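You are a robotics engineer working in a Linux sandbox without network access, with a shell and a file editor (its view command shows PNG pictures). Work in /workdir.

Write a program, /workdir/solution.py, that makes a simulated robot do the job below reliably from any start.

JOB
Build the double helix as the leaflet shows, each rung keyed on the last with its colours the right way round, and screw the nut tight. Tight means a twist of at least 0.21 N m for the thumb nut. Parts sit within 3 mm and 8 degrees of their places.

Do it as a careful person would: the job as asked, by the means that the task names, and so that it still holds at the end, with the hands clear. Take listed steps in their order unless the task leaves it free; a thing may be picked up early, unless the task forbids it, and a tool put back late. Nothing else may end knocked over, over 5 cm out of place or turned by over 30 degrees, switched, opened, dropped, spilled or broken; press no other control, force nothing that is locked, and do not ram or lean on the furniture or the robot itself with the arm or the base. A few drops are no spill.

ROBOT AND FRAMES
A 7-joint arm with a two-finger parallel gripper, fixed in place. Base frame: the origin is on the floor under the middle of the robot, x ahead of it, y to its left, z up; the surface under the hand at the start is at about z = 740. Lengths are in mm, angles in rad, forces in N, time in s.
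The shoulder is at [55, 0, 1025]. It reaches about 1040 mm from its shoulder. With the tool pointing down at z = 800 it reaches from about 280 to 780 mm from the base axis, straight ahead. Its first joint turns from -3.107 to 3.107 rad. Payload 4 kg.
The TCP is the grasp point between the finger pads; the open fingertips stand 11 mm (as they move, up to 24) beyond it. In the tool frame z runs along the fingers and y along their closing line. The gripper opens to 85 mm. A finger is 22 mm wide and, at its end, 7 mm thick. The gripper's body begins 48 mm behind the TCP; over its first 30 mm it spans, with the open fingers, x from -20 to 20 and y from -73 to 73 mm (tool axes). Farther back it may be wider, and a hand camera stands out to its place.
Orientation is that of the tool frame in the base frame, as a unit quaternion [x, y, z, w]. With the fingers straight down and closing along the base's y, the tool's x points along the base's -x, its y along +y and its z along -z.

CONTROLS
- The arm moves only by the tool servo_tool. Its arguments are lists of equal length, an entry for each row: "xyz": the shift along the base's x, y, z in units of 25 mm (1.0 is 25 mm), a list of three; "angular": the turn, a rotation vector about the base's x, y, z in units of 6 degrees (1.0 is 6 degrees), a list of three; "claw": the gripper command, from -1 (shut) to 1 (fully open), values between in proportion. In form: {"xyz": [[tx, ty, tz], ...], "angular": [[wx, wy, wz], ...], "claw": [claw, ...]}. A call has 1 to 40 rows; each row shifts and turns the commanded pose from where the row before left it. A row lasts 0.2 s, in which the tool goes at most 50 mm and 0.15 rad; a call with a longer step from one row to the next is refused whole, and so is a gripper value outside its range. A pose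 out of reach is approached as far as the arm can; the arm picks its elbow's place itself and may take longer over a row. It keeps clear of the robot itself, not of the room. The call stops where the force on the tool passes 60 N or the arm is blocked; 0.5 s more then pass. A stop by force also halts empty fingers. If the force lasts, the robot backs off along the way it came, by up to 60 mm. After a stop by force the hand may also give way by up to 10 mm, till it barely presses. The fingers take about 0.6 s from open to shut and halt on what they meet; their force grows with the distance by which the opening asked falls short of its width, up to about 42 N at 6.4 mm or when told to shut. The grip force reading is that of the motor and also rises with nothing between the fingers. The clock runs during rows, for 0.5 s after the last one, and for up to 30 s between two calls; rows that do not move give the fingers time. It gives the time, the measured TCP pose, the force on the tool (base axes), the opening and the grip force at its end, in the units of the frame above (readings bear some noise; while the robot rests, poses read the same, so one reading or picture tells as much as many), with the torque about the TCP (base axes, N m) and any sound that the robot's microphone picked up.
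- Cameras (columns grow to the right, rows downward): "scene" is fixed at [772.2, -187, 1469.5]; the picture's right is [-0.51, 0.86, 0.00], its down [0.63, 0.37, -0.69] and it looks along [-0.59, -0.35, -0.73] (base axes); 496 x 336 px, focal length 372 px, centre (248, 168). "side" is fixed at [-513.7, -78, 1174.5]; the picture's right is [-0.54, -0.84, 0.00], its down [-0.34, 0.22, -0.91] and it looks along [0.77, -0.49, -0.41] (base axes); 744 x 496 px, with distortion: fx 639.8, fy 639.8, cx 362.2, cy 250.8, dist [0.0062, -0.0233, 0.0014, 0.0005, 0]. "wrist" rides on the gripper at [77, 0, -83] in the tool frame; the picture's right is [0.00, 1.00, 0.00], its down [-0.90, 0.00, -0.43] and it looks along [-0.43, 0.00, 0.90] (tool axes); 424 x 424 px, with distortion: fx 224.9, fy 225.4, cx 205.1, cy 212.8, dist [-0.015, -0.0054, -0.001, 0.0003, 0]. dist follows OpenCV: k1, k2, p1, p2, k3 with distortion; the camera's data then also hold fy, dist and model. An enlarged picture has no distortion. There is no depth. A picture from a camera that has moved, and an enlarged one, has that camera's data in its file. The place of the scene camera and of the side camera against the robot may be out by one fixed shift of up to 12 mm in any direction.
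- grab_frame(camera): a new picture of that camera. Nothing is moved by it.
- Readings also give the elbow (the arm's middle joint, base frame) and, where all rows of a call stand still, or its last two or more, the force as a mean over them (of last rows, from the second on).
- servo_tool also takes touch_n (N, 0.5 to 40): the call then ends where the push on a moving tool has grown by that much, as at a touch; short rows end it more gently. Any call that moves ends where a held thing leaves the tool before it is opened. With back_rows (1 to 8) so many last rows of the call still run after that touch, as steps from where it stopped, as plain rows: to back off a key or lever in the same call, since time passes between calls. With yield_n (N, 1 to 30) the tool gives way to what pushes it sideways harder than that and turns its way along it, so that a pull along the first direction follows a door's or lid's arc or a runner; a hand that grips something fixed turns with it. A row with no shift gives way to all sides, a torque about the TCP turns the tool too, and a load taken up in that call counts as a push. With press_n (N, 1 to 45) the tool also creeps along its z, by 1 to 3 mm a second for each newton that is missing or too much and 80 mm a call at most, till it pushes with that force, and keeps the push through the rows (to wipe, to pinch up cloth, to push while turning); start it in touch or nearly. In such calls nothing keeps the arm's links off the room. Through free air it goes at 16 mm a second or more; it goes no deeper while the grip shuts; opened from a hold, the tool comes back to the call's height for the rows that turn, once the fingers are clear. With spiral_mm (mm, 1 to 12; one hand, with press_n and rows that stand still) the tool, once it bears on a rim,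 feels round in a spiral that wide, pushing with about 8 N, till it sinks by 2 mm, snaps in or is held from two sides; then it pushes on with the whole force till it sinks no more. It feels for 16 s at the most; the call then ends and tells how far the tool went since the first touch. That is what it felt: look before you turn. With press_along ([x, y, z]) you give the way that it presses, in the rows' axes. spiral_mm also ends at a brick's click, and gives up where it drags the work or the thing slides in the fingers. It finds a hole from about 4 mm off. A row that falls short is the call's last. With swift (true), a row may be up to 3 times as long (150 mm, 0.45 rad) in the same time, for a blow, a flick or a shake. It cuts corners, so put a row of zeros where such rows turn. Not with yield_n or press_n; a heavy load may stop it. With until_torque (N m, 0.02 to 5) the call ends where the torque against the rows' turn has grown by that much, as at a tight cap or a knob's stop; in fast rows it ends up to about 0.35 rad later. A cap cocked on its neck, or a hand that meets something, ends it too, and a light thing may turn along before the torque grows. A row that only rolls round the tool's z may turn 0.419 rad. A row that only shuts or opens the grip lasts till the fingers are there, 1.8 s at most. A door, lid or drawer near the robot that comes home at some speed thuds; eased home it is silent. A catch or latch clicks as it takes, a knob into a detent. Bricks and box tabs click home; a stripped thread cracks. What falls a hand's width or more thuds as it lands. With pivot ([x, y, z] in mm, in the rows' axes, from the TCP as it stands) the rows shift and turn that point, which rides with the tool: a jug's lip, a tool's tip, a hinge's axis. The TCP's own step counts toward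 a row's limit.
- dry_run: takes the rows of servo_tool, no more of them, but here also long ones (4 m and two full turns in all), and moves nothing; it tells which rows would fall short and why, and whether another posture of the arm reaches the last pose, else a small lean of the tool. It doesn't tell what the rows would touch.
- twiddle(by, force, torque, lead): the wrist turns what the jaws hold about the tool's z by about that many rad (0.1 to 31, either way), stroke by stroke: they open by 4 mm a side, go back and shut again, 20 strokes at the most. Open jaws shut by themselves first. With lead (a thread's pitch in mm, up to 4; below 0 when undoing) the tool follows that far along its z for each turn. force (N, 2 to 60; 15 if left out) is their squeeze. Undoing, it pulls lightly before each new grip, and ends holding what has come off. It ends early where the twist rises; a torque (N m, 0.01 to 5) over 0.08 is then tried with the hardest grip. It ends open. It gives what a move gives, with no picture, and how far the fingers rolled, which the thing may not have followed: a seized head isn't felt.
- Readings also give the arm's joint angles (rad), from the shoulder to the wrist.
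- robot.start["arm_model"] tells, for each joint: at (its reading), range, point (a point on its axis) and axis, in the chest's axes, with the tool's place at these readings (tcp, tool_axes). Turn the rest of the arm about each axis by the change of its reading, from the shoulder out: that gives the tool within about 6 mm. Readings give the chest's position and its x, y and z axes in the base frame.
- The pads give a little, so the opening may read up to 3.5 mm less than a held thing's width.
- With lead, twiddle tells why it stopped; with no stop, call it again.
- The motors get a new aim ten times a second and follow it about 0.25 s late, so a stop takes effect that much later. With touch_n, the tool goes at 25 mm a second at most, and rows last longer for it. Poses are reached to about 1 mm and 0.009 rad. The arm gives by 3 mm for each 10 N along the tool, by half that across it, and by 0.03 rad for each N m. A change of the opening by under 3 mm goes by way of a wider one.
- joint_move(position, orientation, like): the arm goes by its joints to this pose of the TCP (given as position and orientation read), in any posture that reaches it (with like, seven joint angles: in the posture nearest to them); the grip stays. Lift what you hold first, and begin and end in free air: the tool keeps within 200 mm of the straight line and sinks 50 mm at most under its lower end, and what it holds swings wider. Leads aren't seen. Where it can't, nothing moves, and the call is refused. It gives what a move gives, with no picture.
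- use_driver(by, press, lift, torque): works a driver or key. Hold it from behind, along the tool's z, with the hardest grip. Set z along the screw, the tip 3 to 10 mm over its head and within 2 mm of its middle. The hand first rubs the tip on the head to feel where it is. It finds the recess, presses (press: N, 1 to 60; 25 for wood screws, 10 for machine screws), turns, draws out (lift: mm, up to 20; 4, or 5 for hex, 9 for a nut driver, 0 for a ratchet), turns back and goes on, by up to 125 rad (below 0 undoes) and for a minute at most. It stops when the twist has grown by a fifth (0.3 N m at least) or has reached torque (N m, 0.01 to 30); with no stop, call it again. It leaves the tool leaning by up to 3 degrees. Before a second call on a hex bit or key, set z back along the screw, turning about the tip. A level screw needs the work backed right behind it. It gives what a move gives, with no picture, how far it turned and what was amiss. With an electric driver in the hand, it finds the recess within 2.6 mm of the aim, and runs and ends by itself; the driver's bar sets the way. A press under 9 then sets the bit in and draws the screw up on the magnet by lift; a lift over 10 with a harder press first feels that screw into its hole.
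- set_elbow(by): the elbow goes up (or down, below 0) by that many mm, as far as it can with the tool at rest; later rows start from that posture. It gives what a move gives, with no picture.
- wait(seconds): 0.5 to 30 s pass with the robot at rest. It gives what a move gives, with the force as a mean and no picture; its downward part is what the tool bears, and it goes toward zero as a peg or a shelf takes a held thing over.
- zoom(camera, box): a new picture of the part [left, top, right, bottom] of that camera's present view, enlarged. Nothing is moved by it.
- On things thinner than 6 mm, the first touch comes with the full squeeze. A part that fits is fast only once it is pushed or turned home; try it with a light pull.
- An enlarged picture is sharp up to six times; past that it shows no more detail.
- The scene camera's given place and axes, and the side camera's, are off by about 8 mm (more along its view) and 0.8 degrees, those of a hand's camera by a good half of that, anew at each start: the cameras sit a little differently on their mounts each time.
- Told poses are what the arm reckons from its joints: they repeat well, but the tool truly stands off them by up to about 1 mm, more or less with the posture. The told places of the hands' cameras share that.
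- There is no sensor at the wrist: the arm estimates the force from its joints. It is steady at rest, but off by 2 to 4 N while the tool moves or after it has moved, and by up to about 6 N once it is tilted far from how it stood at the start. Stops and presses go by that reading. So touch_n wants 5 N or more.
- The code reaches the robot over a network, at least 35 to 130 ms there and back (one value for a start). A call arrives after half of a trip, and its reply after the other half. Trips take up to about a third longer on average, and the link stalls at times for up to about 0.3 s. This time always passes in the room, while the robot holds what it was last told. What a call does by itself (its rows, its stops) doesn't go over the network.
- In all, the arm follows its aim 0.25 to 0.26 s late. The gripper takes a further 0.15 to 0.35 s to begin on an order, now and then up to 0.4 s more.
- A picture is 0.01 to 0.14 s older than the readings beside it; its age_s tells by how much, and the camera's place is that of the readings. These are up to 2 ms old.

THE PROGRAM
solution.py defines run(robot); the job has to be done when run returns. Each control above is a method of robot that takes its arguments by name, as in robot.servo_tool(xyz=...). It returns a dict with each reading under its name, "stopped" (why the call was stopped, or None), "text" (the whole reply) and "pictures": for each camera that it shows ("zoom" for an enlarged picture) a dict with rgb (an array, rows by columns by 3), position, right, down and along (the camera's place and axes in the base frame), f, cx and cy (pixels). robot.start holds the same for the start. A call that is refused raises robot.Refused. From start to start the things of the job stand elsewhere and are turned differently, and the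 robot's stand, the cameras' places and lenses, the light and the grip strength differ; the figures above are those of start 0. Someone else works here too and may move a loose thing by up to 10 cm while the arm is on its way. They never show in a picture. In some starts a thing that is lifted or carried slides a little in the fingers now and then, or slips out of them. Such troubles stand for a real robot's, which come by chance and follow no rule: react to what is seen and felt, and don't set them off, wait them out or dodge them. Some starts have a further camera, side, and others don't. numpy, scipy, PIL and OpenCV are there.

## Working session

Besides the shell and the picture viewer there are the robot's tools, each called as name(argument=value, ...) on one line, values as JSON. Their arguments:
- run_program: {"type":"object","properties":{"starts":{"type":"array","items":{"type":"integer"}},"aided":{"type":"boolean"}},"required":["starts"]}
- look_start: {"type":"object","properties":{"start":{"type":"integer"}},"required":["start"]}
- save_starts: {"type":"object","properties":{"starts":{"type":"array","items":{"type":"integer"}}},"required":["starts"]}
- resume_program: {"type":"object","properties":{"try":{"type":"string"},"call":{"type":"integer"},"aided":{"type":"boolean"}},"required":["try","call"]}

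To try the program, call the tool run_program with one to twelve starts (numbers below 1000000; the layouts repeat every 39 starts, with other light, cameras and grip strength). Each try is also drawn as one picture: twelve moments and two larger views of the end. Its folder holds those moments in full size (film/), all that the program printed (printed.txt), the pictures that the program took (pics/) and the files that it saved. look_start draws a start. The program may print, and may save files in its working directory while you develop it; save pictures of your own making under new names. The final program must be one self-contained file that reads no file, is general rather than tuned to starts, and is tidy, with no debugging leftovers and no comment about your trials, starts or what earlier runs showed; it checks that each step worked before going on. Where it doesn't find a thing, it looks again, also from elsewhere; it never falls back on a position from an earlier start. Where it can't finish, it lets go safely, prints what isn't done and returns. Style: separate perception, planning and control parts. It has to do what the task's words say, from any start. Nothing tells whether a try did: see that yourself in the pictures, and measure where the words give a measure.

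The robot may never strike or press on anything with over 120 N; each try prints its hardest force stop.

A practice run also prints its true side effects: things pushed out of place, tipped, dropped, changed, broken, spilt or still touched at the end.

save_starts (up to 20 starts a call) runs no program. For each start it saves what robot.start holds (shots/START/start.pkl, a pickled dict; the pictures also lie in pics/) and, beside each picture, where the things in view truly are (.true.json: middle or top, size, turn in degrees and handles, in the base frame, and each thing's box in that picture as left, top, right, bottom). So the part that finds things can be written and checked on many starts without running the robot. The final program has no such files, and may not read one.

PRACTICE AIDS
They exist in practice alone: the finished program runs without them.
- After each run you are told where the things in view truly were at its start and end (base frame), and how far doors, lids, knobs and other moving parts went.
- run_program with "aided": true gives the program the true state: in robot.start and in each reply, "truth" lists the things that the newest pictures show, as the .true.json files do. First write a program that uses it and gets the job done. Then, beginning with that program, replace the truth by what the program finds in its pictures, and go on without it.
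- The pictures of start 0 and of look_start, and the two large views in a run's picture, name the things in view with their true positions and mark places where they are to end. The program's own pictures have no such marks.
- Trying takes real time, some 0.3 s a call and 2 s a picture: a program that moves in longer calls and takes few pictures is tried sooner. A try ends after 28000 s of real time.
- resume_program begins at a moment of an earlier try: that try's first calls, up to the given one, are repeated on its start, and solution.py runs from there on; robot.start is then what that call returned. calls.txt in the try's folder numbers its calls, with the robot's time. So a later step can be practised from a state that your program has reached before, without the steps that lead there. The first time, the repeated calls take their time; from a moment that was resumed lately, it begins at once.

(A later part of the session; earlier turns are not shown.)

```bash
cd /workdir && cp final_v1.py solution.py; for f in runs/047_*/trace.txt; do echo == $f; grep -a "CYCLE\|Setback\|leant\|DRILL\|^put\|^elbow\|^unwound" $f | grep -av "nut is not" | sed -e 's/ e\[.*j\[/ j[/' | uniq | cut -c1-150; done | grep -av "^put.* 0.00 <" | head -230
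```

```text
== runs/047_start0/trace.txt
elbow t400 <91.0 -283.2 1021.6|-60.4 -0.2 132.8> j[-1.9  0.6  0.1  1.6 -0.4  1.9 -1.9]  ['out of reach, approached as far as the arm can: row 1']
put t415 <42.1 -417.6 771.1|-60.3 0.0 132.8> j[-1.9  1.3  0.   1.  -0.4  1.8 -1.9]   62.17 <0.3 -1.0 0.1|-0.3 0.1 0.1>
CYCLE green to side from 0 let go 62 com 17.1 to 87 moved 8 <-21.9 -0.3 38.2|-0.0 19.6 0.2> 
elbow t473 <225.0 -400.9 1020.8|-60.1 0.1 103.7> j[-1.6  0.6  0.3  1.7 -1.   1.7 -2.2]  ['out of reach, approached as far as the arm can: row 1']
put t481 <224.5 -400.9 771.9|-60.4 -0.0 103.0> j[-1.6  1.1  0.3  1.7 -1.1  1.4 -1.8]   149.68 <-0.4 0.3 0.8|-0.1 -0.1 -0.0>
CYCLE green to back from 87 let go 150 com 16.2 to 156 moved 4 <-25.6 9.6 31.7|89.5 15.2 1.3> 
elbow t542 <90.1 -282.9 1020.4|-59.9 0.2 132.9> j[-1.6  0.6  0.4  1.6 -0.5  2.  -1.7]  ['out of reach, approached as far as the arm can: row 1']
put t555 <41.9 -419.1 771.6|-59.6 0.2 133.0> j[-1.8  1.3  0.3  1.  -0.6  1.9 -1.8]   62.02 <0.1 -0.7 0.9|0.2 0.1 0.2>
CYCLE green to side from 0 let go 62 com 17.1 to 87 moved 12 <-21.3 0.1 39.0|0.1 19.7 0.3> 
DRILL OVER [[green 86.60] [green 155.76] [red 0.00] [red 0.00] [nut 0.00]]
elbow t665 <-12.9 -323.1 1019.5|-44.7 -10.0 -166.2> j[-1.3  0.6  0.5  1.4  0.1  1.8 -1.2]  ['out of reach, approached as far as the arm can: row 1']
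put t678 <-7.6 -453.8 774.4|-44.6 -10.3 -166.4> j[-1.4  1.3  0.4  1.  -0.1  1.7 -1.3]   46.61 <-0.1 -1.3 1.3|0.0 0.2 0.1>
elbow t908 <177.5 -411.4 1020.9|-54.6 4.0 106.3> j[-1.7  0.6  0.2  1.6 -0.9  1.6 -2.2]  ['out of reach, approached as far as the arm can: row 1']
elbow t944 <245.8 -324.0 1020.4|45.8 -0.1 77.5> j[-0.9  0.7 -0.3  1.3  0.5  1.9  2. ]  ['out of reach, approached as far as the arm can: row 1']
put t955 <327.3 -399.7 778.7|46.8 3.0 76.1> j[-0.8  1.2 -0.2  0.9  0.5  1.8  1.9]   43.94 <-0.0 -1.8 1.2|0.1 0.1 0.3>
== runs/047_start1/trace.txt
elbow t339 <-1.6 -520.2 1019.6|-60.1 -0.0 -107.3> j[-1.2  0.9  0.1  1.   0.8  1.8 -0.6]  ['out of reach, approached as far as the arm can: row 1']
put t348 <12.4 -566.5 770.9|-60.3 0.0 -107.8> j[-1.2  1.4  0.1  0.7  0.7  1.7 -0.8]   62.32 <-0.5 -1.3 -0.4|-0.2 0.3 0.0>
CYCLE green to side from 0 let go 62 com 17.3 to 87 moved 11 <-20.7 -0.0 37.9|-0.2 19.9 0.1> 
elbow t398 <-1.9 -515.4 1020.4|-60.1 -0.4 -107.9> j[-1.2  0.9  0.2  1.   0.7  1.8 -0.6]  ['out of reach, approached as far as the arm can: row 1']
put t407 <15.4 -569.6 771.2|-61.2 1.1 -106.4> j[-1.2  1.4  0.2  0.7  0.7  1.7 -0.7]   150.47 <0.2 0.5 -0.0|-0.2 -0.1 -0.1>
CYCLE green to back from 87 let go 151 com 16.7 to 156 moved 2 <-25.8 11.2 31.7|88.7 15.6 -1.0> 
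elbow t457 <267.0 -508.8 1020.9|0.3 -63.1 -143.6> j[-0.5  0.8  0.4  1.4  0.8  1.3 -2.1]  ['out of reach, approached as far as the arm can: row 1']
put t465 <267.1 -508.2 762.9|0.1 -62.7 -143.5> j[-0.5  1.2  0.4  1.4  0.8  1.1 -2.5]   62.77 <0.3 -1.3 0.0|0.1 -0.2 0.1>
CYCLE nut to side from 0 let go 63 com 16.4 to 0 moved 15 <-0.1 -0.3 25.6|0.2 -0.4 -76.1> 
elbow t517 <229.0 -449.9 1020.0|0.3 -62.9 -156.4> j[-0.6  0.7  0.2  1.4  0.8  1.6 -2.2]  ['out of reach, approached as far as the arm can: row 1']
put t525 <229.1 -450.3 762.7|0.8 -62.7 -157.0> j[-0.6  1.2  0.2  1.5  0.8  1.3 -2.6]   62.63 <0.7 -1.1 0.1|0.1 0.1 -0.3>
CYCLE nut to side from 0 let go 62 com 16.3 to 0 moved 17 <-0.0 -0.1 25.5|0.4 -0.1 -45.7> 
elbow t583 <229.8 -451.4 1019.6|0.2 -63.4 -157.8> j[-0.5  0.8  0.3  1.4  0.8  1.6 -2.2]  ['out of reach, approached as far as the arm can: row 1']
put t591 <229.7 -450.9 763.1|0.3 -62.9 -158.0> j[-0.5  1.2  0.3  1.4  0.7  1.2 -2.6]   62.43 <-0.1 -1.5 1.0|-0.1 0.2 -0.1>
CYCLE nut to side from 0 let go 63 com 16.9 to 0 moved 14 <0.2 0.1 25.2|0.4 0.7 -104.7> 
DRILL OVER [[nut 0.00] [red 0.00] [green 155.88] [green 0.00] [red 0.00]]
elbow t800 <38.9 -528.3 1019.2|49.3 -5.5 76.7> j[-1.4  0.9 -0.3  0.9  0.9  2.   2.6]  ['out of reach, approached as far as the arm can: row 1']
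Setback: the green and blue rung is not seen in the fingers.
elbow t838 <255.2 -531.2 1020.4|-60.4 0.3 107.1> j[-1.6  0.9  0.2  1.1 -1.   1.8 -2.6]  ['out of reach, approached as far as the arm can: row 1']
elbow t856 <292.6 -415.1 1020.0|-44.4 -10.4 134.1> j[-1.3  0.8  0.2  1.  -0.7  1.9 -2.6]  ['out of reach, approached as far as the arm can: row 1']
put t864 <300.7 -453.4 778.3|-43.8 -10.0 132.7> j[-1.3  1.2  0.2  1.1 -0.7  1.6 -2.4]   49.48 <0.1 -1.2 1.9|0.0 -0.1 0.4>
== runs/047_start11/trace.txt
elbow t373 <41.7 -475.5 1020.1|-60.2 -0.2 102.1> j[-2.   0.8  0.2  1.2 -0.9  1.9 -2.3]  ['out of reach, approached as far as the arm can: row 1']
put t383 <2.5 -550.2 770.0|-60.9 0.1 102.2> j[-2.   1.4  0.1  0.7 -0.9  1.8 -2.3]   62.51 <-0.2 0.3 0.2|-0.1 0.2 0.0>
CYCLE green to side from 0 let go 63 com 16.4 to 86 moved 14 <-21.6 0.3 38.2|-0.5 20.0 -0.3> 
elbow t451 <190.5 -668.7 1020.7|-60.1 -0.4 -46.7> j[-0.9  0.8  0.2  1.2  1.   1.1 -0.3]  ['out of reach, approached as far as the arm can: row 1']
elbow t474 <162.8 -684.3 1019.6|-63.0 -0.0 -73.7> j[-1.   1.2  0.3  0.4  0.8  1.7 -0.1]  ['out of reach, approached as far as the arm can: row 1']
put t483 <164.3 -686.8 781.3|-62.4 -0.8 -74.7> j[-1.   1.5  0.3  0.4  0.8  1.6 -0.4]   148.87 <0.4 -0.4 0.4|0.3 0.3 0.0>
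CYCLE green to back from 86 let go 148 com 21.9 to 86 moved 25 <-25.5 9.4 31.8|89.9 15.5 1.2> 
elbow t531 <161.8 -684.5 1021.0|-61.6 -11.9 -61.1> j[-0.9  0.9  0.3  1.1  0.9  1.2 -0.5]  ['out of reach, approached as far as the arm can: row 1']
put t540 <161.0 -683.9 773.3|-62.1 -11.8 -60.4> j[-0.9  1.3  0.4  1.1  1.   1.  -0.9]   149.87 <-0.4 0.5 -0.5|0.1 -0.2 -0.1>
CYCLE green to back from 86 let go 150 com 19.1 to 156 moved 5 <-29.6 11.4 19.0|90.0 0.3 -0.9> 
elbow t590 <-1.9 -604.7 1019.6|0.2 51.2 164.9> j[-2.1  0.9 -0.2  1.  -0.7  1.5 -1.2]  ['out of reach, approached as far as the arm can: row 1']
put t600 <-3.2 -606.2 767.3|0.1 51.7 169.2> j[-2.1  1.2 -0.2  1.  -0.7  1.3 -0.9]   74.66 <0.4 -0.2 -0.0|0.0 0.1 -0.3>
CYCLE nut to side from 0 let go 75 com 15.5 to 90 moved 6 <-4.2 0.1 28.5|16.5 -16.3 -46.9> 
elbow t659 <297.1 -613.0 1020.3|-0.1 -63.2 15.3> j[-1.7  1.1 -0.2  0.6 -0.9  1.7  1.8]  ['out of reach, approached as far as the arm can: row 1']
put t668 <296.8 -613.8 759.9|0.3 -62.6 16.8> j[-1.6  1.5 -0.2  0.6 -0.8  1.6  2.1]   168.11 <-0.2 0.1 -1.3|-0.2 -0.0 0.1>
CYCLE nut to back from 90 let go 168 com 13.4 to 180 moved 2 <11.1 -0.1 15.0|-38.4 -65.3 45.5> 
DRILL OVER [[nut 179.59] [red 0.00] [green 155.80] [green 0.00] [red 0.00]]
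elbow t924 <198.3 -654.6 1020.0|-49.7 -6.9 -56.7> j[-0.8  0.8  0.3  1.1  0.7  1.2 -0.2]  ['out of reach, approached as far as the arm can: row 1']
elbow t953 <-100.0 -544.7 1020.1|45.8 0.0 60.7> j[-1.6  1.  -0.1  0.7  0.8  1.9  2.6]  ['out of reach, approached as far as the arm can: row 1']
put t962 <-98.9 -569.8 774.1|43.1 0.6 61.4> j[-1.6  1.3 -0.2  0.9  0.8  1.5  2.3]   48.40 <0.1 -0.4 0.9|-0.0 0.3 -0.1>
elbow t1096 <58.1 -661.0 1019.7|0.4 -60.1 -29.8> j[-2.1  0.8 -0.2  1.2 -1.   1.2  1.9]  ['out of reach, approached as far as the arm can: row 1']
put t1105 <57.8 -661.0 765.4|-0.7 -60.1 -28.4> j[-2.1  1.2 -0.3  1.3 -1.1  0.9  2.4]   89.54 <0.2 -0.0 0.2|0.2 -0.2 0.1>
elbow t1182 <171.6 -663.5 1020.9|-1.2 -59.8 -163.8> j[-0.9  1.2  0.4  0.5  0.7  1.7 -1.7]  ['out of reach, approached as far as the arm can: row 1']
== runs/047_start12/trace.txt
elbow t400 <123.3 -312.7 1020.1|-60.4 0.2 132.7> j[-2.   0.7 -0.3  1.5 -0.4  1.8 -2.2]  ['out of reach, approached as far as the arm can: row 1']
put t415 <84.5 -451.1 771.5|-60.1 1.8 130.0> j[-2.   1.3 -0.3  1.  -0.3  1.7 -2.1]   62.53 <-0.4 -0.9 0.8|-0.1 -0.1 0.1>
CYCLE red to side from 0 let go 63 com 17.1 to 87 moved 12 <-21.3 0.0 38.9|-0.6 19.8 -0.3> 
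elbow t471 <134.6 -326.7 1020.0|-60.0 0.0 131.9> j[-1.8  0.7 -0.   1.5 -0.5  1.9 -2.1]  ['out of reach, approached as far as the arm can: row 1']
put t483 <102.4 -451.8 771.2|-60.5 0.0 131.0> j[-1.8  1.3 -0.1  0.9 -0.5  1.8 -2.1]   150.16 <0.1 0.0 0.3|-0.3 -0.0 0.0>
CYCLE red to back from 87 let go 150 com 16.1 to 156 moved 11 <-25.5 11.3 31.6|88.9 16.2 -0.4> 
elbow t542 <316.6 -531.5 1020.1|-60.1 -0.2 -47.2> j[-0.6  0.8  0.2  1.3  0.9  1.4 -0.5]  ['out of reach, approached as far as the arm can: row 1']
elbow t567 <342.5 -465.5 1021.0|-41.1 20.2 125.1> j[-1.3  0.6  0.2  1.4 -0.9  1.4 -2.2]  ['out of reach, approached as far as the arm can: row 1']
elbow t585 <376.8 -430.8 1020.4|-62.2 12.0 113.7> j[-1.4  0.7  0.1  1.6 -1.1  1.5 -2.2]  ['out of reach, approached as far as the arm can: row 1']
put t593 <377.2 -430.4 773.6|-61.9 12.1 113.6> j[-1.4  1.1  0.1  1.6 -1.3  1.3 -1.7]   61.14 <-0.5 -0.6 0.2|0.1 0.0 0.1>
CYCLE green to side from 0 let go 61 com 16.7 to 87 moved 10 <-20.7 0.2 38.6|-0.6 19.8 -0.2> 
DRILL OVER [[green 86.51] [red 156.02] [red 0.00] [green 0.00] [nut 0.00]]
elbow t782 <97.7 -353.0 1019.5|-49.6 5.4 140.7> j[-1.7  0.7  0.2  1.4 -0.5  1.9 -1.8]  ['out of reach, approached as far as the arm can: row 1']
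elbow t821 <157.7 -331.0 1019.5|44.5 10.1 46.9> j[-1.1  0.6 -0.1  1.4  0.3  1.9  1.7]  ['out of reach, approached as far as the arm can: row 1']
put t838 <238.5 -428.0 777.2|44.7 10.0 48.0> j[-1.   1.2 -0.   0.9  0.3  1.7  1.7]   46.15 <0.5 -1.1 0.7|-0.0 -0.1 0.0>
Setback: the fingers have closed: the red and yellow rung is out of them.
Setback: the blue and green rung is not seen in the fingers.
Setback: the fingers have closed: the blue and green rung is out of them.
== runs/047_start13/trace.txt
elbow t359 <81.3 -580.7 1021.4|-60.1 -0.3 -77.7> j[-1.   0.8  0.1  1.2  0.9  1.5 -0.5]  ['out of reach, approached as far as the arm can: row 1']
put t367 <80.5 -580.6 770.9|-60.7 -0.1 -77.3> j[-1.   1.2  0.2  1.2  0.9  1.3 -0.8]   62.34 <0.1 -1.7 0.0|-0.2 -0.0 0.3>
CYCLE green to side from 0 let go 63 com 17.3 to 87 moved 12 <-20.4 -0.1 39.1|-0.2 20.0 0.1> 
elbow t417 <183.3 -560.4 1019.8|-60.2 -0.2 -76.4> j[-0.8  0.9  0.2  1.   0.8  1.7 -0.5]  ['out of reach, approached as far as the arm can: row 1']
put t427 <183.6 -561.1 772.7|-60.6 0.6 -76.1> j[-0.8  1.3  0.2  1.1  0.7  1.4 -0.8]   149.50 <0.3 0.6 0.2|0.3 -0.2 -0.1>
CYCLE green to back from 87 let go 149 com 17.0 to 156 moved 4 <-25.1 9.7 31.6|89.7 15.4 1.6> 
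elbow t479 <419.8 -470.6 1020.2|0.1 -62.9 36.8> j[-1.4  1.  -0.1  0.9 -0.9  1.7  2. ]  ['out of reach, approached as far as the arm can: row 1']
put t487 <419.4 -471.1 763.3|-0.2 -63.2 37.1> j[-1.4  1.4 -0.1  0.9 -0.8  1.5  2.3]   62.82 <0.4 -1.2 1.2|-0.5 -0.0 -0.1>
CYCLE nut to side from 0 let go 63 com 16.7 to 0 moved 16 <-0.7 0.2 26.3|0.3 0.4 -74.5> 
elbow t538 <397.9 -468.5 1019.9|-0.0 -63.0 24.8> j[-1.5  0.8 -0.2  1.2 -0.9  1.5  2.1]  ['out of reach, approached as far as the arm can: row 1']
put t546 <398.1 -469.5 762.8|-0.3 -62.9 25.1> j[-1.5  1.3 -0.2  1.2 -0.9  1.3  2.4]   63.17 <0.5 -1.5 0.9|0.0 -0.1 -0.1>
CYCLE nut to side from 0 let go 63 com 16.8 to 0 moved 20 <-0.0 0.2 25.9|0.1 0.3 -44.3> 
Setback the fingers have closed: the nut is out of them
DRILL OVER [[green 155.75] [red 0.00] [green 0.00] [red 0.00]]
unwound t1244 <-375.7 -190.5 1115.3|0.2 -20.1 -156.1> j[-2.7  0.1  0.1  1.6 -0.   1.1  0. ]  
Setback: the red and yellow rung has slid in the fingers.
elbow t2202 <232.1 -549.2 1020.8|-55.1 4.1 -72.3> j[-0.7  0.9  0.3  0.9  0.7  1.7 -0.3]  ['out of reach, approached as far as the arm can: row 1']
elbow t2225 <200.2 -566.4 1020.5|44.6 10.2 -103.5> j[-1.8  0.7 -0.2  1.2 -0.7  1.3 -0. ]  ['out of reach, approached as far as the arm can: row 1']
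put t2239 <140.5 -586.7 775.7|45.1 11.1 -101.6> j[-1.9  1.1 -0.2  1.2 -0.7  1.1  0.4]   45.87 <-0.3 -0.7 1.0|0.2 0.1 0.2>
unwound t3259 <-375.9 -191.0 1114.5|0.2 -19.9 -156.6> j[-2.6  0.1  0.1  1.6 -0.   1.1  0. ]  
== runs/047_start14/trace.txt
unwound t16 <490.0 -116.9 1135.2|-0.3 -19.8 -15.2> j[-0.6  0.1 -0.3  1.6  0.   1.2 -0. ]  
elbow t381 <460.8 -245.3 1020.5|-60.2 -0.1 -17.8> j[ 0.1  0.6  0.1  1.7  0.9  1.4 -0.7]  ['out of reach, approached as far as the arm can: row 1']
put t390 <460.3 -245.3 771.3|-60.2 0.3 -17.8> j[ 0.1  1.1  0.2  1.7  1.   1.1 -1.1]   62.25 <-0.1 -1.0 -0.4|-0.0 0.2 0.0>
CYCLE red to side from 0 let go 62 com 17.4 to 87 moved 11 <-21.2 0.5 38.5|-0.3 19.9 -0.3> 
elbow t447 <391.5 -222.3 1019.1|-60.1 0.0 131.2> j[-1.   0.5  0.4  1.9 -1.   1.6 -2.2]  ['out of reach, approached as far as the arm can: row 1']
put t456 <391.3 -221.8 770.9|-60.4 0.2 130.2> j[-1.   1.1  0.3  1.9 -1.2  1.4 -1.6]   150.48 <0.0 0.2 0.2|0.1 0.2 0.3>
CYCLE red to back from 87 let go 150 com 16.1 to 156 moved 6 <-24.7 11.4 32.2|88.6 16.5 -1.0> 
elbow t513 <582.1 -286.3 1019.8|-60.2 -0.1 -17.5> j[ 0.1  0.9  0.3  1.1  0.8  1.4 -0.4]  ['out of reach, approached as far as the arm can: row 1']
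put t522 <581.9 -286.3 771.1|-60.3 0.1 -17.1> j[ 0.1  1.3  0.3  1.2  0.8  1.2 -0.7]   62.03 <0.8 -1.1 -0.6|-0.1 -0.2 0.4>
CYCLE red to side from 0 let go 62 com 17.2 to 87 moved 10 <-22.1 0.1 38.3|0.1 19.9 0.1> 
DRILL OVER [[red 86.77] [red 155.78] [green 0.00] [green 0.00] [nut 0.00]]
elbow t675 <597.1 -180.9 1020.4|-44.7 -10.1 163.9> j[-0.5  1.   0.5  0.8 -1.   2.  -2.8]  ['out of reach, approached as far as the arm can: row 1']
put t683 <613.3 -193.0 775.0|-45.2 -11.4 164.6> j[-0.5  1.3  0.4  0.8 -1.   1.7 -2.6]   46.03 <0.5 -0.8 1.5|0.0 0.4 0.1>
elbow t801 <353.4 -255.1 1018.8|-55.0 3.8 134.5> j[-1.1  0.5  0.4  1.8 -0.9  1.6 -2.1]  ['out of reach, approached as far as the arm can: row 1']
elbow t835 <532.2 -152.9 1020.1|44.6 10.1 -13.7> j[-0.9  0.8 -0.4  1.1 -0.4  1.7  0.3]  ['out of reach, approached as far as the arm can: row 1']
put t843 <532.7 -152.3 775.3|44.4 11.1 -13.8> j[-0.8  1.1 -0.3  1.3 -0.4  1.3  0.5]   47.72 <0.2 -0.3 1.3|0.2 0.2 -0.2>
Setback: the fingers have closed: the blue and green rung is out of them.
== runs/047_start2/trace.txt
put t415 <180.2 -500.2 766.9|-0.4 -0.0 -149.9> j[-1.3  0.8  0.   1.6 -0.   0.7 -1.3] stopped in row 10: the force on the tool changed by as much as wa
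elbow t502 <171.3 -347.6 1019.2|-60.0 0.2 133.2> j[-1.7  0.7  0.1  1.4 -0.6  1.9 -2.1]  ['out of reach, approached as far as the arm can: row 1']
put t514 <148.4 -485.3 771.2|-59.7 -0.0 133.0> j[-1.7  1.4  0.   0.8 -0.6  1.9 -2.1]   62.39 <0.5 -0.3 0.8|0.0 -0.0 -0.1>
CYCLE blue to side from 0 let go 62 com 16.9 to 87 moved 11 <-21.8 0.1 38.6|-0.3 19.6 0.1> 
elbow t573 <137.8 -505.9 1019.7|-60.0 -0.1 -77.1> j[-0.9  0.8  0.   1.3  0.9  1.6 -0.6]  ['out of reach, approached as far as the arm can: row 1']
put t582 <138.2 -504.9 773.3|-60.7 0.8 -76.7> j[-0.9  1.2  0.1  1.4  0.9  1.3 -1. ]   149.18 <-0.1 -0.3 -0.2|0.1 -0.1 0.1>
CYCLE green to back from 87 let go 149 com 17.3 to 156 moved 6 <-25.9 10.1 32.6|-88.0 15.9 0.7> 
elbow t636 <308.0 -505.3 1020.3|-0.1 51.4 177.2> j[-1.6  0.6 -0.1  1.6 -1.   1.2 -1.2]  ['out of reach, approached as far as the arm can: row 1']
put t645 <308.0 -505.7 767.8|-0.3 52.6 177.0> j[-1.7  1.  -0.2  1.7 -1.2  0.9 -0.6]   82.09 <0.1 0.3 -0.2|0.0 0.1 -0.2>
#171 from_all_round CYCLE nut to side from 0 let go 82 com 16.0 none <-5.9 0.1 29.1|8.6 -29.3 -17.2> missing
DRILL OVER [[green 155.92] [red 0.00] [red 0.00] [green 0.00]]
elbow t1138 <187.9 -489.8 1019.8|-54.7 4.0 -71.3> j[-0.7  0.7  0.3  1.3  0.7  1.5 -0.4]  ['out of reach, approached as far as the arm can: row 1']
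elbow t1163 <134.3 -462.4 1019.7|44.3 9.9 74.4> j[-1.1  0.7 -0.2  1.2  0.7  1.8  2.1]  ['out of reach, approached as far as the arm can: row 1']
put t1171 <134.3 -462.2 775.3|43.8 10.1 76.0> j[-1.1  1.  -0.2  1.4  0.8  1.3  1.8]   47.78 <0.1 -0.4 0.9|0.3 0.1 0.2>
elbow t1302 <272.5 -488.7 1020.6|0.3 -46.0 13.7> j[-1.8  0.7 -0.4  1.3 -0.6  1.4  1.9]  ['out of reach, approached as far as the arm can: row 1']
put t1311 <272.4 -488.9 767.5|-0.6 -45.7 14.0> j[-1.8  1.1 -0.4  1.5 -0.6  0.9  2.3]   14.16 <-0.1 -0.2 1.7|-0.3 0.1 -0.1>
== runs/047_start3/trace.txt
elbow t353 <-61.9 -530.2 1019.2|-60.3 -0.0 -107.2> j[-1.2  0.9  0.3  1.   0.7  1.7 -0.5]  ['out of reach, approached as far as the arm can: row 1']
put t361 <-61.8 -532.1 771.8|-59.9 1.6 -110.9> j[-1.3  1.3  0.3  1.   0.6  1.5 -0.7]   62.27 <-0.0 -0.5 0.0|-0.1 0.2 -0.1>
CYCLE green to side from 0 let go 62 com 16.7 to 86 moved 11 <-21.5 -0.3 37.9|-0.1 19.8 0.3> 
elbow t410 <-39.7 -552.8 1019.8|-59.8 0.1 -107.4> j[-1.2  1.   0.3  0.9  0.7  1.8 -0.5]  ['out of reach, approached as far as the arm can: row 1']
put t418 <-38.3 -552.6 773.7|-60.6 0.5 -106.9> j[-1.2  1.3  0.2  0.9  0.7  1.5 -0.8]   149.49 <0.3 -0.3 0.3|0.1 0.3 -0.2>
CYCLE green to back from 86 let go 149 com 16.9 to 156 moved 4 <-25.7 9.8 32.8|89.7 15.7 0.6> 
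elbow t475 <91.6 -617.8 1021.3|-60.1 -0.1 -77.2> j[-1.   0.9  0.3  1.   0.8  1.5 -0.3]  ['out of reach, approached as far as the arm can: row 1']
put t489 <92.8 -619.0 773.4|-60.5 0.1 -81.2> j[-1.   1.3  0.3  0.9  0.7  1.4 -0.6]   63.29 <0.1 -0.3 -0.9|-0.1 0.1 0.2>
CYCLE red to side from 0 let go 63 com 17.3 to 87 moved 11 <-21.1 -0.1 38.1|-0.1 19.8 -0.0> 
DRILL OVER [[red 86.78] [green 155.87] [green 0.00] [red 0.00] [nut 0.00]]
elbow t685 <283.6 -532.1 1019.5|45.7 0.1 -59.2> j[-1.7  1.  -0.6  0.8 -0.3  1.7  0.3]  ['out of reach, approached as far as the arm can: row 1']
put t697 <284.2 -533.0 771.2|46.4 2.4 -59.9> j[-1.7  1.3 -0.5  0.9 -0.2  1.4  0.5]   43.81 <0.2 -1.2 0.9|0.1 -0.0 0.2>
put t784 <314.2 -518.7 774.7|-0.9 38.8 30.3> j[-0.9  1.1 -0.2  1.3  0.9  1.2  0.8] stopped in row 10: the force on the tool changed by as much as was 
elbow t833 <2.8 -547.3 1019.5|-54.9 3.6 -103.6> j[-1.2  0.9  0.2  0.9  0.6  1.8 -0.4]  ['out of reach, approached as far as the arm can: row 1']
Setback: the fingers have closed: the green and blue rung is out of them.
Setback: the green and blue rung is not as it was seen.
elbow t933 <1.1 -550.0 1019.9|-55.0 3.5 -103.7> j[-1.2  0.9  0.1  0.9  0.7  1.8 -0.4]  ['out of reach, approached as far as the arm can: row 1']
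elbow t959 <280.9 -574.1 1020.4|60.5 -0.1 -71.6> j[-1.7  1.  -0.3  0.8 -0.7  1.7  0.3]  ['out of reach, approached as far as the arm can: row 1']
put t968 <279.5 -574.3 774.2|59.8 1.6 -70.9> j[-1.7  1.4 -0.3  0.8 -0.7  1.5  0.6]   32.42 <0.5 -2.0 2.0|-0.0 0.4 0.4>
Setback: the fingers have closed: the blue and green rung is out of them.
Setback: the green and blue rung is not as it was seen.
put t1155 <-25.0 -570.0 778.9|20.1 11.1 -83.3> j[-1.8  1.1  0.2  0.9 -0.4  1.5  0.5]   158.36 <0.6 -0.1 -0.2|-0.0 0.1 0.1>
elbow t1208 <22.3 -529.6 1020.4|-49.4 5.3 -104.9> j[-1.2  0.9  0.2  0.9  0.6  1.8 -0.4]  ['out of reach, approached as far as the arm can: row 1']
elbow t1237 <261.2 -552.9 1019.6|60.1 -0.0 -71.9> j[-1.8  1.  -0.3  0.9 -0.8  1.7  0.4]  ['out of reach, approached as far as the arm can: row 1']
put t1247 <259.7 -554.7 773.9|60.2 1.8 -71.3> j[-1.7  1.3 -0.2  0.9 -0.7  1.4  0.7]   32.46 <0.5 -1.2 2.0|0.2 0.2 0.1>
== runs/047_start5/trace.txt
elbow t349 <512.2 -139.2 1020.8|-60.3 -0.1 -17.6> j[ 0.3  0.7  0.1  1.4  0.8  1.6 -0.7]  ['out of reach, approached as far as the arm can: row 1']
put t358 <512.8 -139.5 771.7|-60.3 0.2 -18.1> j[ 0.3  1.2  0.1  1.4  0.8  1.3 -1. ]   62.17 <0.9 -1.2 0.7|-0.0 0.5 0.2>
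CYCLE green to side from 0 let go 62 com 17.5 to 86 moved 10 <-21.5 -0.2 39.3|0.0 20.1 0.1> 
elbow t417 <383.0 -116.9 1020.5|-60.2 -0.1 132.9> j[-0.9  0.3  0.4  2.2 -1.   1.5 -2.1]  ['out of reach, approached as far as the arm can: row 1']
put t426 <383.2 -116.2 774.4|-60.4 0.4 132.6> j[-1.   1.1  0.3  2.2 -1.4  1.2 -1.4]   149.73 <-0.4 -0.1 -1.2|-0.0 0.1 0.1>
CYCLE green to back from 86 let go 150 com 18.0 to 156 moved 8 <-25.6 9.6 31.8|89.5 15.5 0.8> 
elbow t485 <560.7 8.6 1020.2|-0.4 -63.1 90.8> j[-0.6  0.8 -0.2  1.3 -0.8  1.6  2.2]  ['out of reach, approached as far as the arm can: row 1']
put t494 <560.8 9.2 764.7|0.2 -63.0 90.0> j[-0.6  1.2 -0.2  1.3 -0.8  1.3  2.6]   62.70 <1.4 -0.8 0.3|-0.1 -0.2 -0.1>
CYCLE nut to side from 0 let go 63 com 16.6 to 0 moved 18 <-0.7 0.1 26.9|-0.7 -0.5 -14.7> 
elbow t547 <433.8 63.4 1019.9|0.4 -62.8 120.2> j[-0.4  0.7 -0.2  1.4 -0.6  1.8  2.5]  ['out of reach, approached as far as the arm can: row 1']
put t555 <528.1 31.9 763.6|-0.2 -63.3 120.7> j[-0.4  1.4 -0.1  1.  -0.5  1.7  2.6]   63.00 <1.3 -0.1 0.2|0.0 -0.5 0.1>
CYCLE nut to side from 0 let go 63 com 16.2 to 0 moved 21 <-0.5 -0.0 26.3|-0.6 0.1 14.9> 
elbow t609 <433.8 63.3 1020.3|-0.2 -63.2 120.9> j[-0.4  0.8 -0.2  1.4 -0.6  1.8  2.5]  ['out of reach, approached as far as the arm can: row 1']
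put t617 <527.6 31.1 764.4|-0.1 -63.0 120.4> j[-0.4  1.4 -0.1  1.  -0.5  1.7  2.6]   62.86 <1.7 0.8 0.4|-0.1 -0.2 -0.1>
CYCLE nut to side from 0 let go 63 com 16.9 to 0 moved 20 <-0.7 -0.1 26.4|0.3 -0.3 15.1> 
DRILL OVER [[nut 0.00] [green 155.59] [red 0.00] [red 0.00] [green 0.00]]
elbow t839 <344.2 -157.5 1020.5|-55.1 3.6 139.2> j[-0.8  0.4  0.7  2.  -0.9  1.6 -2. ]  ['out of reach, approached as far as the arm can: row 1']
elbow t870 <583.6 -108.5 1020.1|44.5 10.3 -14.8> j[-0.6  0.8 -0.   1.  -0.7  1.7  0.3]  ['out of reach, approached as far as the arm can: row 1']
put t879 <582.8 -108.1 776.8|44.7 11.7 -16.3> j[-0.6  1.1 -0.   1.2 -0.7  1.3  0.6]   49.84 <0.5 -0.6 1.3|0.3 0.3 -0.2>
== runs/047_start6/trace.txt
Setback the blue and green rung has slid in the fingers
Setback the fingers have closed: the blue and green rung is out of them
elbow t475 <46.2 -430.0 1020.1|-60.1 0.1 -77.6> j[-0.7  0.6  0.5  1.8  0.8  1.3 -0.7]  ['out of reach, approached as far as the arm can: row 1']
put t483 <46.2 -429.6 771.1|-60.0 -0.0 -77.3> j[-0.7  1.1  0.4  1.8  0.8  0.9 -1.1]   62.58 <-0.3 -0.9 0.3|-0.1 -0.2 -0.1>
CYCLE green to side from 0 let go 63 com 17.5 to 87 moved 14 <-21.7 0.5 38.4|-0.5 20.0 -0.2> 
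elbow t538 <263.3 -350.7 1018.6|-60.0 0.0 102.2> j[-1.6  0.5  0.1  1.9 -1.   1.5 -2.3]  ['out of reach, approached as far as the arm can: row 1']
put t545 <262.9 -350.5 771.1|-60.8 0.6 101.4> j[-1.7  1.   0.1  2.  -1.2  1.2 -1.7]   150.47 <-0.6 -0.1 -0.6|-0.0 -0.1 0.3>
CYCLE green to back from 87 let go 151 com 17.1 to 156 moved 6 <-25.8 11.6 31.5|88.6 15.9 -0.9> 
elbow t605 <69.5 -425.4 1019.6|0.4 -62.9 -155.2> j[-0.6  0.5  0.4  2.   1.   1.2 -2.3]  ['out of reach, approached as far as the arm can: row 1']
elbow t622 <10.7 -430.6 1020.0|0.0 -63.1 -178.6> j[-0.8  0.6  0.4  1.7  0.8  1.4 -2.3]  ['out of reach, approached as far as the arm can: row 1']
put t630 <9.3 -430.4 762.9|-1.7 -63.2 -177.1> j[-0.9  1.2  0.3  1.7  0.7  1.1 -2.6]   63.16 <0.8 -0.7 -0.3|-0.4 0.3 0.3>
CYCLE nut to side from 0 let go 63 com 16.2 to 0 moved 19 <-0.4 0.3 26.0|-0.2 -0.1 -44.5> 
elbow t680 <49.2 -425.2 1021.0|0.2 -63.3 -157.9> j[-0.8  0.5  0.2  1.9  1.   1.3 -2.4]  ['out of reach, approached as far as the arm can: row 1']
put t688 <49.6 -425.4 763.8|0.4 -62.8 -157.7> j[-0.8  1.1  0.2  2.   1.2  0.9 -3. ]   62.92 <-0.0 -1.3 0.3|0.1 -0.3 -0.2>
CYCLE nut to side from 0 let go 63 com 16.5 to 90 moved 9 <-0.3 -0.2 26.4|-0.1 1.0 -104.6> 
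elbow t742 <13.6 -426.2 1020.8|0.3 -60.0 -167.5> j[-0.8  0.5  0.3  1.9  0.9  1.3 -2.3]  ['out of reach, approached as far as the arm can: row 1']
put t749 <13.9 -426.2 761.2|0.1 -60.0 -167.3> j[-0.8  1.1  0.3  1.9  1.   0.9 -2.8]   179.07 <-0.1 0.4 -2.5|-0.2 0.1 -0.1>
CYCLE nut to back from 90 let go 179 com 14.0 to 179 moved 2 <10.8 -0.3 14.6|-19.9 -56.7 24.3> 
DRILL OVER [[nut 179.19] [green 155.95] [green 0.00] [red 0.00] [red 0.00]]
elbow t959 <211.8 -362.4 1019.6|55.3 -4.0 -75.0> j[-1.7  0.5  0.1  1.8 -0.9  1.5  0.9]  ['out of reach, approached as far as the arm can: row 1']
Setback: the fingers have closed: the green and blue rung is out of them.
Setback: the green and blue rung is not as it was seen.
elbow t1123 <267.9 -322.2 1020.1|-52.0 16.9 -72.2> j[-0.4  0.7  0.3  1.4  0.4  1.8 -0.4]  ['out of reach, approached as far as the arm can: row 1']
Setback: the fingers have closed: the blue and green rung is out of them.
elbow t1284 <13.3 -430.4 1020.7|-0.4 -59.7 -177.9> j[-0.8  0.6  0.4  1.7  0.7  1.4 -2.2]  ['out of reach, approached as far as the arm can: row 1']
Setback: the fingers have closed: the nut is out of them.
elbow t1358 <30.8 -446.5 1019.7|-0.0 -60.3 -164.2> j[-0.5  0.6  0.7  1.8  0.8  1.1 -2.1]  ['out of reach, approached as far as the arm can: row 1']
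put t1367 <31.6 -445.0 761.5|-1.0 -60.3 -159.8> j[-0.6  1.2  0.6  1.9  0.7  0.6 -2.6] stopped in row 10: the force on the tool changed by as much as w
== runs/047_start7/trace.txt
elbow t381 <42.8 -472.0 1019.5|-60.2 0.3 102.8> j[-2.   0.8  0.2  1.2 -0.9  1.9 -2.3]  ['out of reach, approached as far as the arm can: row 1']
put t391 <17.9 -518.3 771.0|-61.0 -0.1 102.2> j[-2.   1.3  0.1  0.9 -0.8  1.7 -2.2]   62.38 <0.0 -0.7 0.7|-0.3 0.2 0.3>
CYCLE green to side from 0 let go 63 com 16.9 to 86 moved 13 <-21.4 -0.3 38.3|-0.2 19.8 0.2> 
elbow t453 <-114.7 -588.1 1020.8|-45.6 0.1 -105.5> j[-1.4  0.9  0.3  0.8  0.5  1.6 -0.2]  ['out of reach, approached as far as the arm can: row 1']
Setback the fingers have closed: the green and blue rung is out of them
elbow t517 <34.1 -589.5 1020.3|-0.3 51.4 153.8> j[-2.1  0.7 -0.1  1.4 -0.9  1.3 -1.2]  ['out of reach, approached as far as the arm can: row 1']
put t526 <33.2 -589.5 768.8|0.4 51.6 154.5> j[-2.1  1.1 -0.1  1.5 -1.1  1.  -0.7]   74.74 <-0.1 0.5 0.5|0.0 -0.1 0.1>
CYCLE nut to side from 0 let go 75 com 16.7 to 90 moved 6 <-4.4 -0.1 29.0|22.4 -6.1 -75.5> 
elbow t586 <24.8 -433.6 1020.2|-0.3 -62.9 -167.5> j[-0.8  0.6  0.3  1.8  0.9  1.3 -2.3]  ['out of reach, approached as far as the arm can: row 1']
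put t596 <24.6 -433.1 760.9|-0.1 -62.8 -168.0> j[-0.8  1.1  0.3  1.8  0.9  1.  -2.8]   168.05 <-0.7 -0.0 -1.9|-0.0 0.1 -0.2>
CYCLE nut to back from 90 let go 168 com 14.4 to 180 moved 4 <11.5 -0.3 15.1|-33.0 -68.0 39.0> 
DRILL OVER [[green 0.00] [nut 179.76] [red 0.00] [red 0.00] [green 0.00]]
Setback: the green and blue rung is not as it was seen.
put t959 <317.1 -506.8 778.7|24.3 12.7 -52.3> j[-1.2  1.2  0.2  0.9 -0.5  1.5  0.5]   155.35 <-0.0 0.1 0.2|0.2 0.1 0.3>
put t1052 <318.2 -506.1 777.3|-19.9 -11.1 127.1> j[-1.   1.2  0.7  1.  -0.9  1.6 -2.5]   158.39 <0.7 -0.2 0.2|-0.3 0.1 -0.2>
put t1146 <317.1 -506.2 776.9|19.1 11.7 -53.5> j[-1.   1.1  0.5  1.  -0.7  1.5  0.6]   159.50 <-0.8 0.6 -0.0|-0.1 -0.1 0.1>
unwound t1179 <-98.0 -417.6 1135.7|0.2 -19.6 -111.0> j[-1.8  0.1  0.2  1.6 -0.   1.2  0. ]  
```

```bash
cd /workdir && grep -a -c leant runs/047_*/trace.txt | tr '\n' ' '; for s in 1 3 6 7 12 13 14; do echo == $s; grep -a -B6 "fingers have closed\|not seen in the fingers" runs/047_start$s/trace.txt | grep -av "afar" | sed -e 's/ j\[[^]]*\]//' -e "s/\['out of reach.*//" | cut -c1-170; done
```

```text
runs/047_start0/trace.txt:0 runs/047_start1/trace.txt:0 runs/047_start11/trace.txt:0 runs/047_start12/trace.txt:0 runs/047_start13/trace.txt:0 runs/047_start14/trace.txt:0 runs/047_start2/trace.txt:0 runs/047_start3/trace.txt:0 runs/047_start5/trace.txt:0 runs/047_start6/trace.txt:0 runs/047_start7/trace.txt:0 runs/047_start9/trace.txt:0 == 1
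elbow t800 <38.9 -528.3 1019.2|49.3 -5.5 76.7> e[0. 0. 0.] F[1.5, 2.5, -1.0] o22.7  
travel True t805 <56.5 -582.6 808.6|49.4 -5.7 76.8> e[0. 0. 0.] F[0.9, 3.6, -0.9] o22.7   [693.60 1.73 0.77 2.54]
#211 neighbours #212 measure measure fallen green 0.85 <-6.8 -536.0 763.4|22.5 -7.2 -87.8>
shut t810 <16.2 -571.0 775.2|50.3 -4.9 77.0> e[-0.5 -1.   2. ] F[-1.1, 2.9, 0.8] o10.2  
#213 held held 0.60 12.60 <24.2 -11.7 34.1|83.3 14.4 178.5>
Setback: the green and blue rung is not seen in the fingers.
== 3
travel True t838 <7.5 -567.1 803.3|-55.0 3.9 -103.8> e[0. 0. 0.] F[-1.5, 1.5, 1.2] o22.8   [669.10 1.64 0.72 -0.70]
#249 neighbours #250 measure measure fallen green 0.81 <-58.5 -520.4 763.3|22.6 -7.1 -87.3>
shut t844 <-33.1 -554.7 772.1|-55.8 3.6 -104.0> e[ 0.2 -0.3  0.8] F[-0.8, 1.7, 3.8] o10.3  
!! t846 <11.0 -568.0 802.4|-55.5 3.8 -103.9> e[ 0.9 -0.6 -0. ] F[-1.1, 1.6, 1.8] o0.0 stopped in row 6: the held thing left the tool; the commanded pose is now the measur
?? short t846 <11.0 -568.0 802.4|-55.5 3.8 -103.9> e[0. 0. 0.] F[-1.1, 1.6, 1.8] o0.0 stopped in row 6: the held thing left the tool; the commanded pose is now the measur
Setback: the fingers have closed: the green and blue rung is out of them.
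--
shut t1034 <292.0 -509.3 769.5|-0.1 20.0 89.4> e[-0.6 -0.2  0.3] F[1.9, 0.9, 0.0] o14.1  
#291 held held 0.92 52.00 <-21.1 0.3 38.4|-1.2 19.9 -0.1>
!! t1040 <283.6 -509.4 1039.6|0.2 20.2 80.4> e[133.2 -29.6   0.4] F[0.4, 1.4, 0.9] o0.0 stopped in row 16: the held thing left the tool; the commanded pose is now the mea
?? short t1040 <283.6 -509.4 1039.6|0.2 20.2 80.4> e[0. 0. 0.] F[0.4, 1.4, 0.9] o0.0 stopped in row 16: the held thing left the tool; the commanded pose is now the measur
travel False t1041 <283.6 -509.4 1039.5|0.2 20.2 80.4> e[0. 0. 0.] F[1.5, 0.5, 1.7] o0.0   [629.34 1.68 0.97 -0.68]
Setback: the fingers have closed: the blue and green rung is out of them.
== 6
#97 neighbours #98 measure measure green 0.95 <-0.3 -0.1 0.3|-0.0 -0.0 -0.0> 1.00
shut t324 <143.4 -367.3 766.5|-0.1 -0.1 90.0> e[0.6 0.2 0.4] F[-0.5, -0.6, 0.4] o14.0  
#99 held held 0.94 44.50 <-28.4 -0.1 26.8|0.4 -0.3 -0.2>
travel True t332 <244.7 -410.2 821.9|-0.5 -0.2 0.1> e[0. 0. 0.] F[0.0, 1.0, -1.0] o0.0   [459.51 0.70 0.65 1.15]
Setback the fingers have closed: the blue and green rung is out of them
--
shut t969 <259.2 -352.2 770.5|56.0 -3.3 -75.0> e[0.4 0.6 0.9] F[0.1, 0.4, 2.1] o10.5  
#276 held held 0.81 27.00 <24.2 -10.5 36.3|89.4 14.6 -179.7>
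!! t976 <213.9 -362.6 975.5|55.7 -3.4 -75.1> e[-59.2 -37.3 -44.5] F[0.1, 0.2, -2.3] o0.0 stopped in row 8: the held thing left the tool; the commanded pose is now the mea
?? short t976 <213.9 -362.6 975.5|55.7 -3.4 -75.1> e[0. 0. 0.] F[0.1, 0.2, -2.3] o0.0 stopped in row 8: the held thing left the tool; the commanded pose is now the measur
travel False t977 <213.8 -362.5 974.3|55.7 -3.4 -75.1> e[0. 0. 0.] F[0.0, 0.7, -1.0] o0.0   [595.54 1.88 0.87 -1.28]
Setback: the fingers have closed: the green and blue rung is out of them.
--
#304 neighbours #305 measure measure fallen green 0.79 <274.1 -376.7 763.1|-22.7 7.1 139.0>
shut t1136 <316.0 -386.9 772.5|-53.2 16.6 -72.5> e[-0.   0.1  1.1] F[0.3, 1.6, 2.6] o10.0  
#306 held held 0.66 15.00 <-23.6 11.4 30.7|69.3 27.4 -1.4>
!! t1149 <166.7 -429.8 1020.1|10.0 5.6 44.1> e[32.3 -0.7  0.1] F[-0.1, 2.0, 0.9] o0.0 stopped in row 38: the held thing left the tool; the commanded pose is now the measu
?? short t1149 <166.7 -429.8 1020.1|10.0 5.6 44.1> e[0. 0. 0.] F[-0.1, 2.0, 0.9] o0.0 stopped in row 38: the held thing left the tool; the commanded pose is now the measu
travel False t1150 <166.9 -429.8 1019.9|10.0 5.6 44.1> e[0. 0. 0.] F[0.0, 2.0, 1.3] o0.0   [536.27 1.67 0.68 2.06]
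Setback: the fingers have closed: the blue and green rung is out of them.
--
elbow t1284 <13.3 -430.4 1020.7|-0.4 -59.7 -177.9> e[0. 0. 0.] F[0.8, 2.8, -1.2] o30.8  
!! t1286 <12.9 -429.7 921.8|0.4 -60.7 -178.6> e[-0.4  0.4 -0.6] F[-0.1, 1.6, 1.3] o0.0  ['heard: thud']
!! t1287 <13.1 -429.6 921.4|0.4 -60.4 -178.6> e[ -0.2   0.4 101. ] F[-0.1, 2.4, -1.0] o0.0 stopped in row 1: the held thing left the tool; the commanded pose is now the m
?? short t1287 <13.1 -429.6 921.4|0.4 -60.4 -178.6> e[0. 0. 0.] F[-0.1, 2.4, -1.0] o0.0 stopped in row 1: the held thing left the tool; the commanded pose is now the meas
travel False t1288 <13.1 -429.6 921.3|0.2 -60.4 -178.5> e[0. 0. 0.] F[0.0, 2.7, -1.1] o0.0   [479.73 1.27 0.55 -2.75]
Setback: the fingers have closed: the nut is out of them.
== 7
travel True t452 <-114.7 -588.1 1020.9|-45.6 0.1 -105.5> e[0. 0. 0.] F[0.4, 0.8, -0.2] o10.1   [681.11 1.71 0.72 -0.33]
elbow t453 <-114.7 -588.1 1020.8|-45.6 0.1 -105.5> e[0. 0. 0.] F[-0.1, 0.3, -0.1] o10.1  
travel True t458 <-116.2 -586.5 835.8|-46.0 -0.3 -105.2> e[0. 0. 0.] F[-0.3, -0.3, 0.5] o10.1   [648.22 1.42 0.72 -0.60]
#135 held held 0.84 28.50 <-24.1 11.4 33.4|89.3 16.5 -0.7>
!! t462 <-114.7 -586.2 782.3|-46.1 -0.2 -106.2> e[-0.1  0.6  0.1] F[0.1, -0.7, 1.7] o0.0 stopped in row 9: the held thing left the tool; the commanded pose is now the mea
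Setback the fingers have closed: the green and blue rung is out of them
== 12
shut t918 <234.8 -419.0 768.7|-0.3 19.9 36.8> e[-0.2 -0.2 -0. ] F[0.6, -2.5, 3.3] o13.9  
#220 held held 0.93 58.00 <-11.2 0.5 52.9|-0.9 34.4 -0.6>
travel True t923 <274.8 -412.2 831.8|0.6 34.5 30.2> e[0. 0. 0.] F[-0.2, -0.6, 2.5] o13.9   [497.65 1.04 0.68 0.80]
#223 held held 0.86 47.00 <-11.2 0.6 52.8|-0.9 34.4 -0.6>
!! t927 <275.1 -413.2 781.9|0.7 34.5 29.7> e[ 0.2 -0.8  6.5] F[0.6, -1.8, 3.0] o0.0 stopped in row 10: the held thing left the tool; the commanded pose is now the measure
Setback: the fingers have closed: the red and yellow rung is out of them.
--
#240 on_rod on rod 0.90 <0.6 0.1 -0.0|0.2 0.1 0.6>
level 9 blue <417.4 -428.8 753.8|86.3 6.6 -28.1>
travel True t1013 <377.1 -414.3 834.7|-3.8 -11.8 -26.5> e[0. 0. 0.] F[3.2, -1.8, 0.5] o22.8   [469.47 0.53 0.51 0.52]
#241 neighbours #242 measure measure fallen green 0.73 <417.6 -428.9 753.9|86.2 6.4 -28.1>
shut t1018 <385.9 -421.3 780.3|-3.4 -12.0 -27.1> e[ 0.5  0.8 -0.1] F[3.2, -1.9, 2.6] o10.1  
#243 held held 0.33 -19.26 <22.9 -8.8 38.6|88.7 22.3 178.5>
Setback: the blue and green rung is not seen in the fingers.
!! t1026 <377.6 -413.3 835.3|-3.3 -12.1 -27.0> e[ 126.9  -23.1 -184.7] F[2.1, -2.0, 1.3] o0.0 stopped in row 1: the held thing left the tool; the commanded pose is now th
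?? short t1026 <377.6 -413.3 835.3|-3.3 -12.1 -27.0> e[0. 0. 0.] F[2.1, -2.0, 1.3] o0.0 stopped in row 1: the held thing left the tool; the commanded pose is now the meas
travel False t1027 <377.0 -413.1 834.0|-3.2 -12.1 -27.0> e[0. 0. 0.] F[3.4, -2.3, 1.3] o0.0   [619.16 1.88 0.84 -1.15]
Setback: the fingers have closed: the blue and green rung is out of them.
== 13
shut t586 <430.4 -461.2 766.1|-0.0 0.1 -48.0> e[ 0.3 -0.3  0.3] F[-0.2, -0.2, -0.6] o31.9  
#136 held held 1.00 46.00 <-0.5 0.2 26.3|0.3 0.1 -45.2>
!! t593 <397.3 -468.1 1019.4|0.4 -59.0 23.9> e[-0.4  0.  -0.6] F[-1.7, 2.1, -1.1] o0.0 stopped in row 26: the held thing left the tool; the commanded pose is now the meas
?? short t593 <397.3 -468.1 1019.4|0.4 -59.0 23.9> e[0. 0. 0.] F[-1.7, 2.1, -1.1] o0.0 stopped in row 26: the held thing left the tool; the commanded pose is now the meas
!! t594 <398.0 -467.5 1020.2|0.3 -59.0 24.1> e[0. 0. 0.] F[0.4, 3.0, -1.3] o0.0  ['heard: thud, thud']
travel False t594 <398.0 -467.5 1020.2|0.3 -59.0 24.1> e[0. 0. 0.] F[0.4, 3.0, -1.3] o0.0  ['heard: thud, thud'] [602.92 1.57 0.51 2.13]
Setback the fingers have closed: the nut is out of them
== 14
#244 on_rod on rod 0.84 <0.6 0.3 -0.6|0.3 0.1 1.2>
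level 9 blue <139.1 -414.7 739.6|0.0 0.0 133.2>
travel True t934 <161.6 -438.9 823.7|0.2 20.0 -46.6> e[0. 0. 0.] F[-0.6, -1.0, 0.6] o30.0   [551.94 1.20 0.92 0.35]
#247 neighbours #248 measure measure green 0.96 <-0.4 -0.1 0.2|-0.0 0.0 0.0> 0.98
shut t939 <161.4 -438.6 768.7|-0.4 20.1 -48.0> e[0.3 0.6 0.2] F[0.1, -0.9, 0.7] o14.1  
Setback: the fingers have closed: the blue and green rung is out of them.
```

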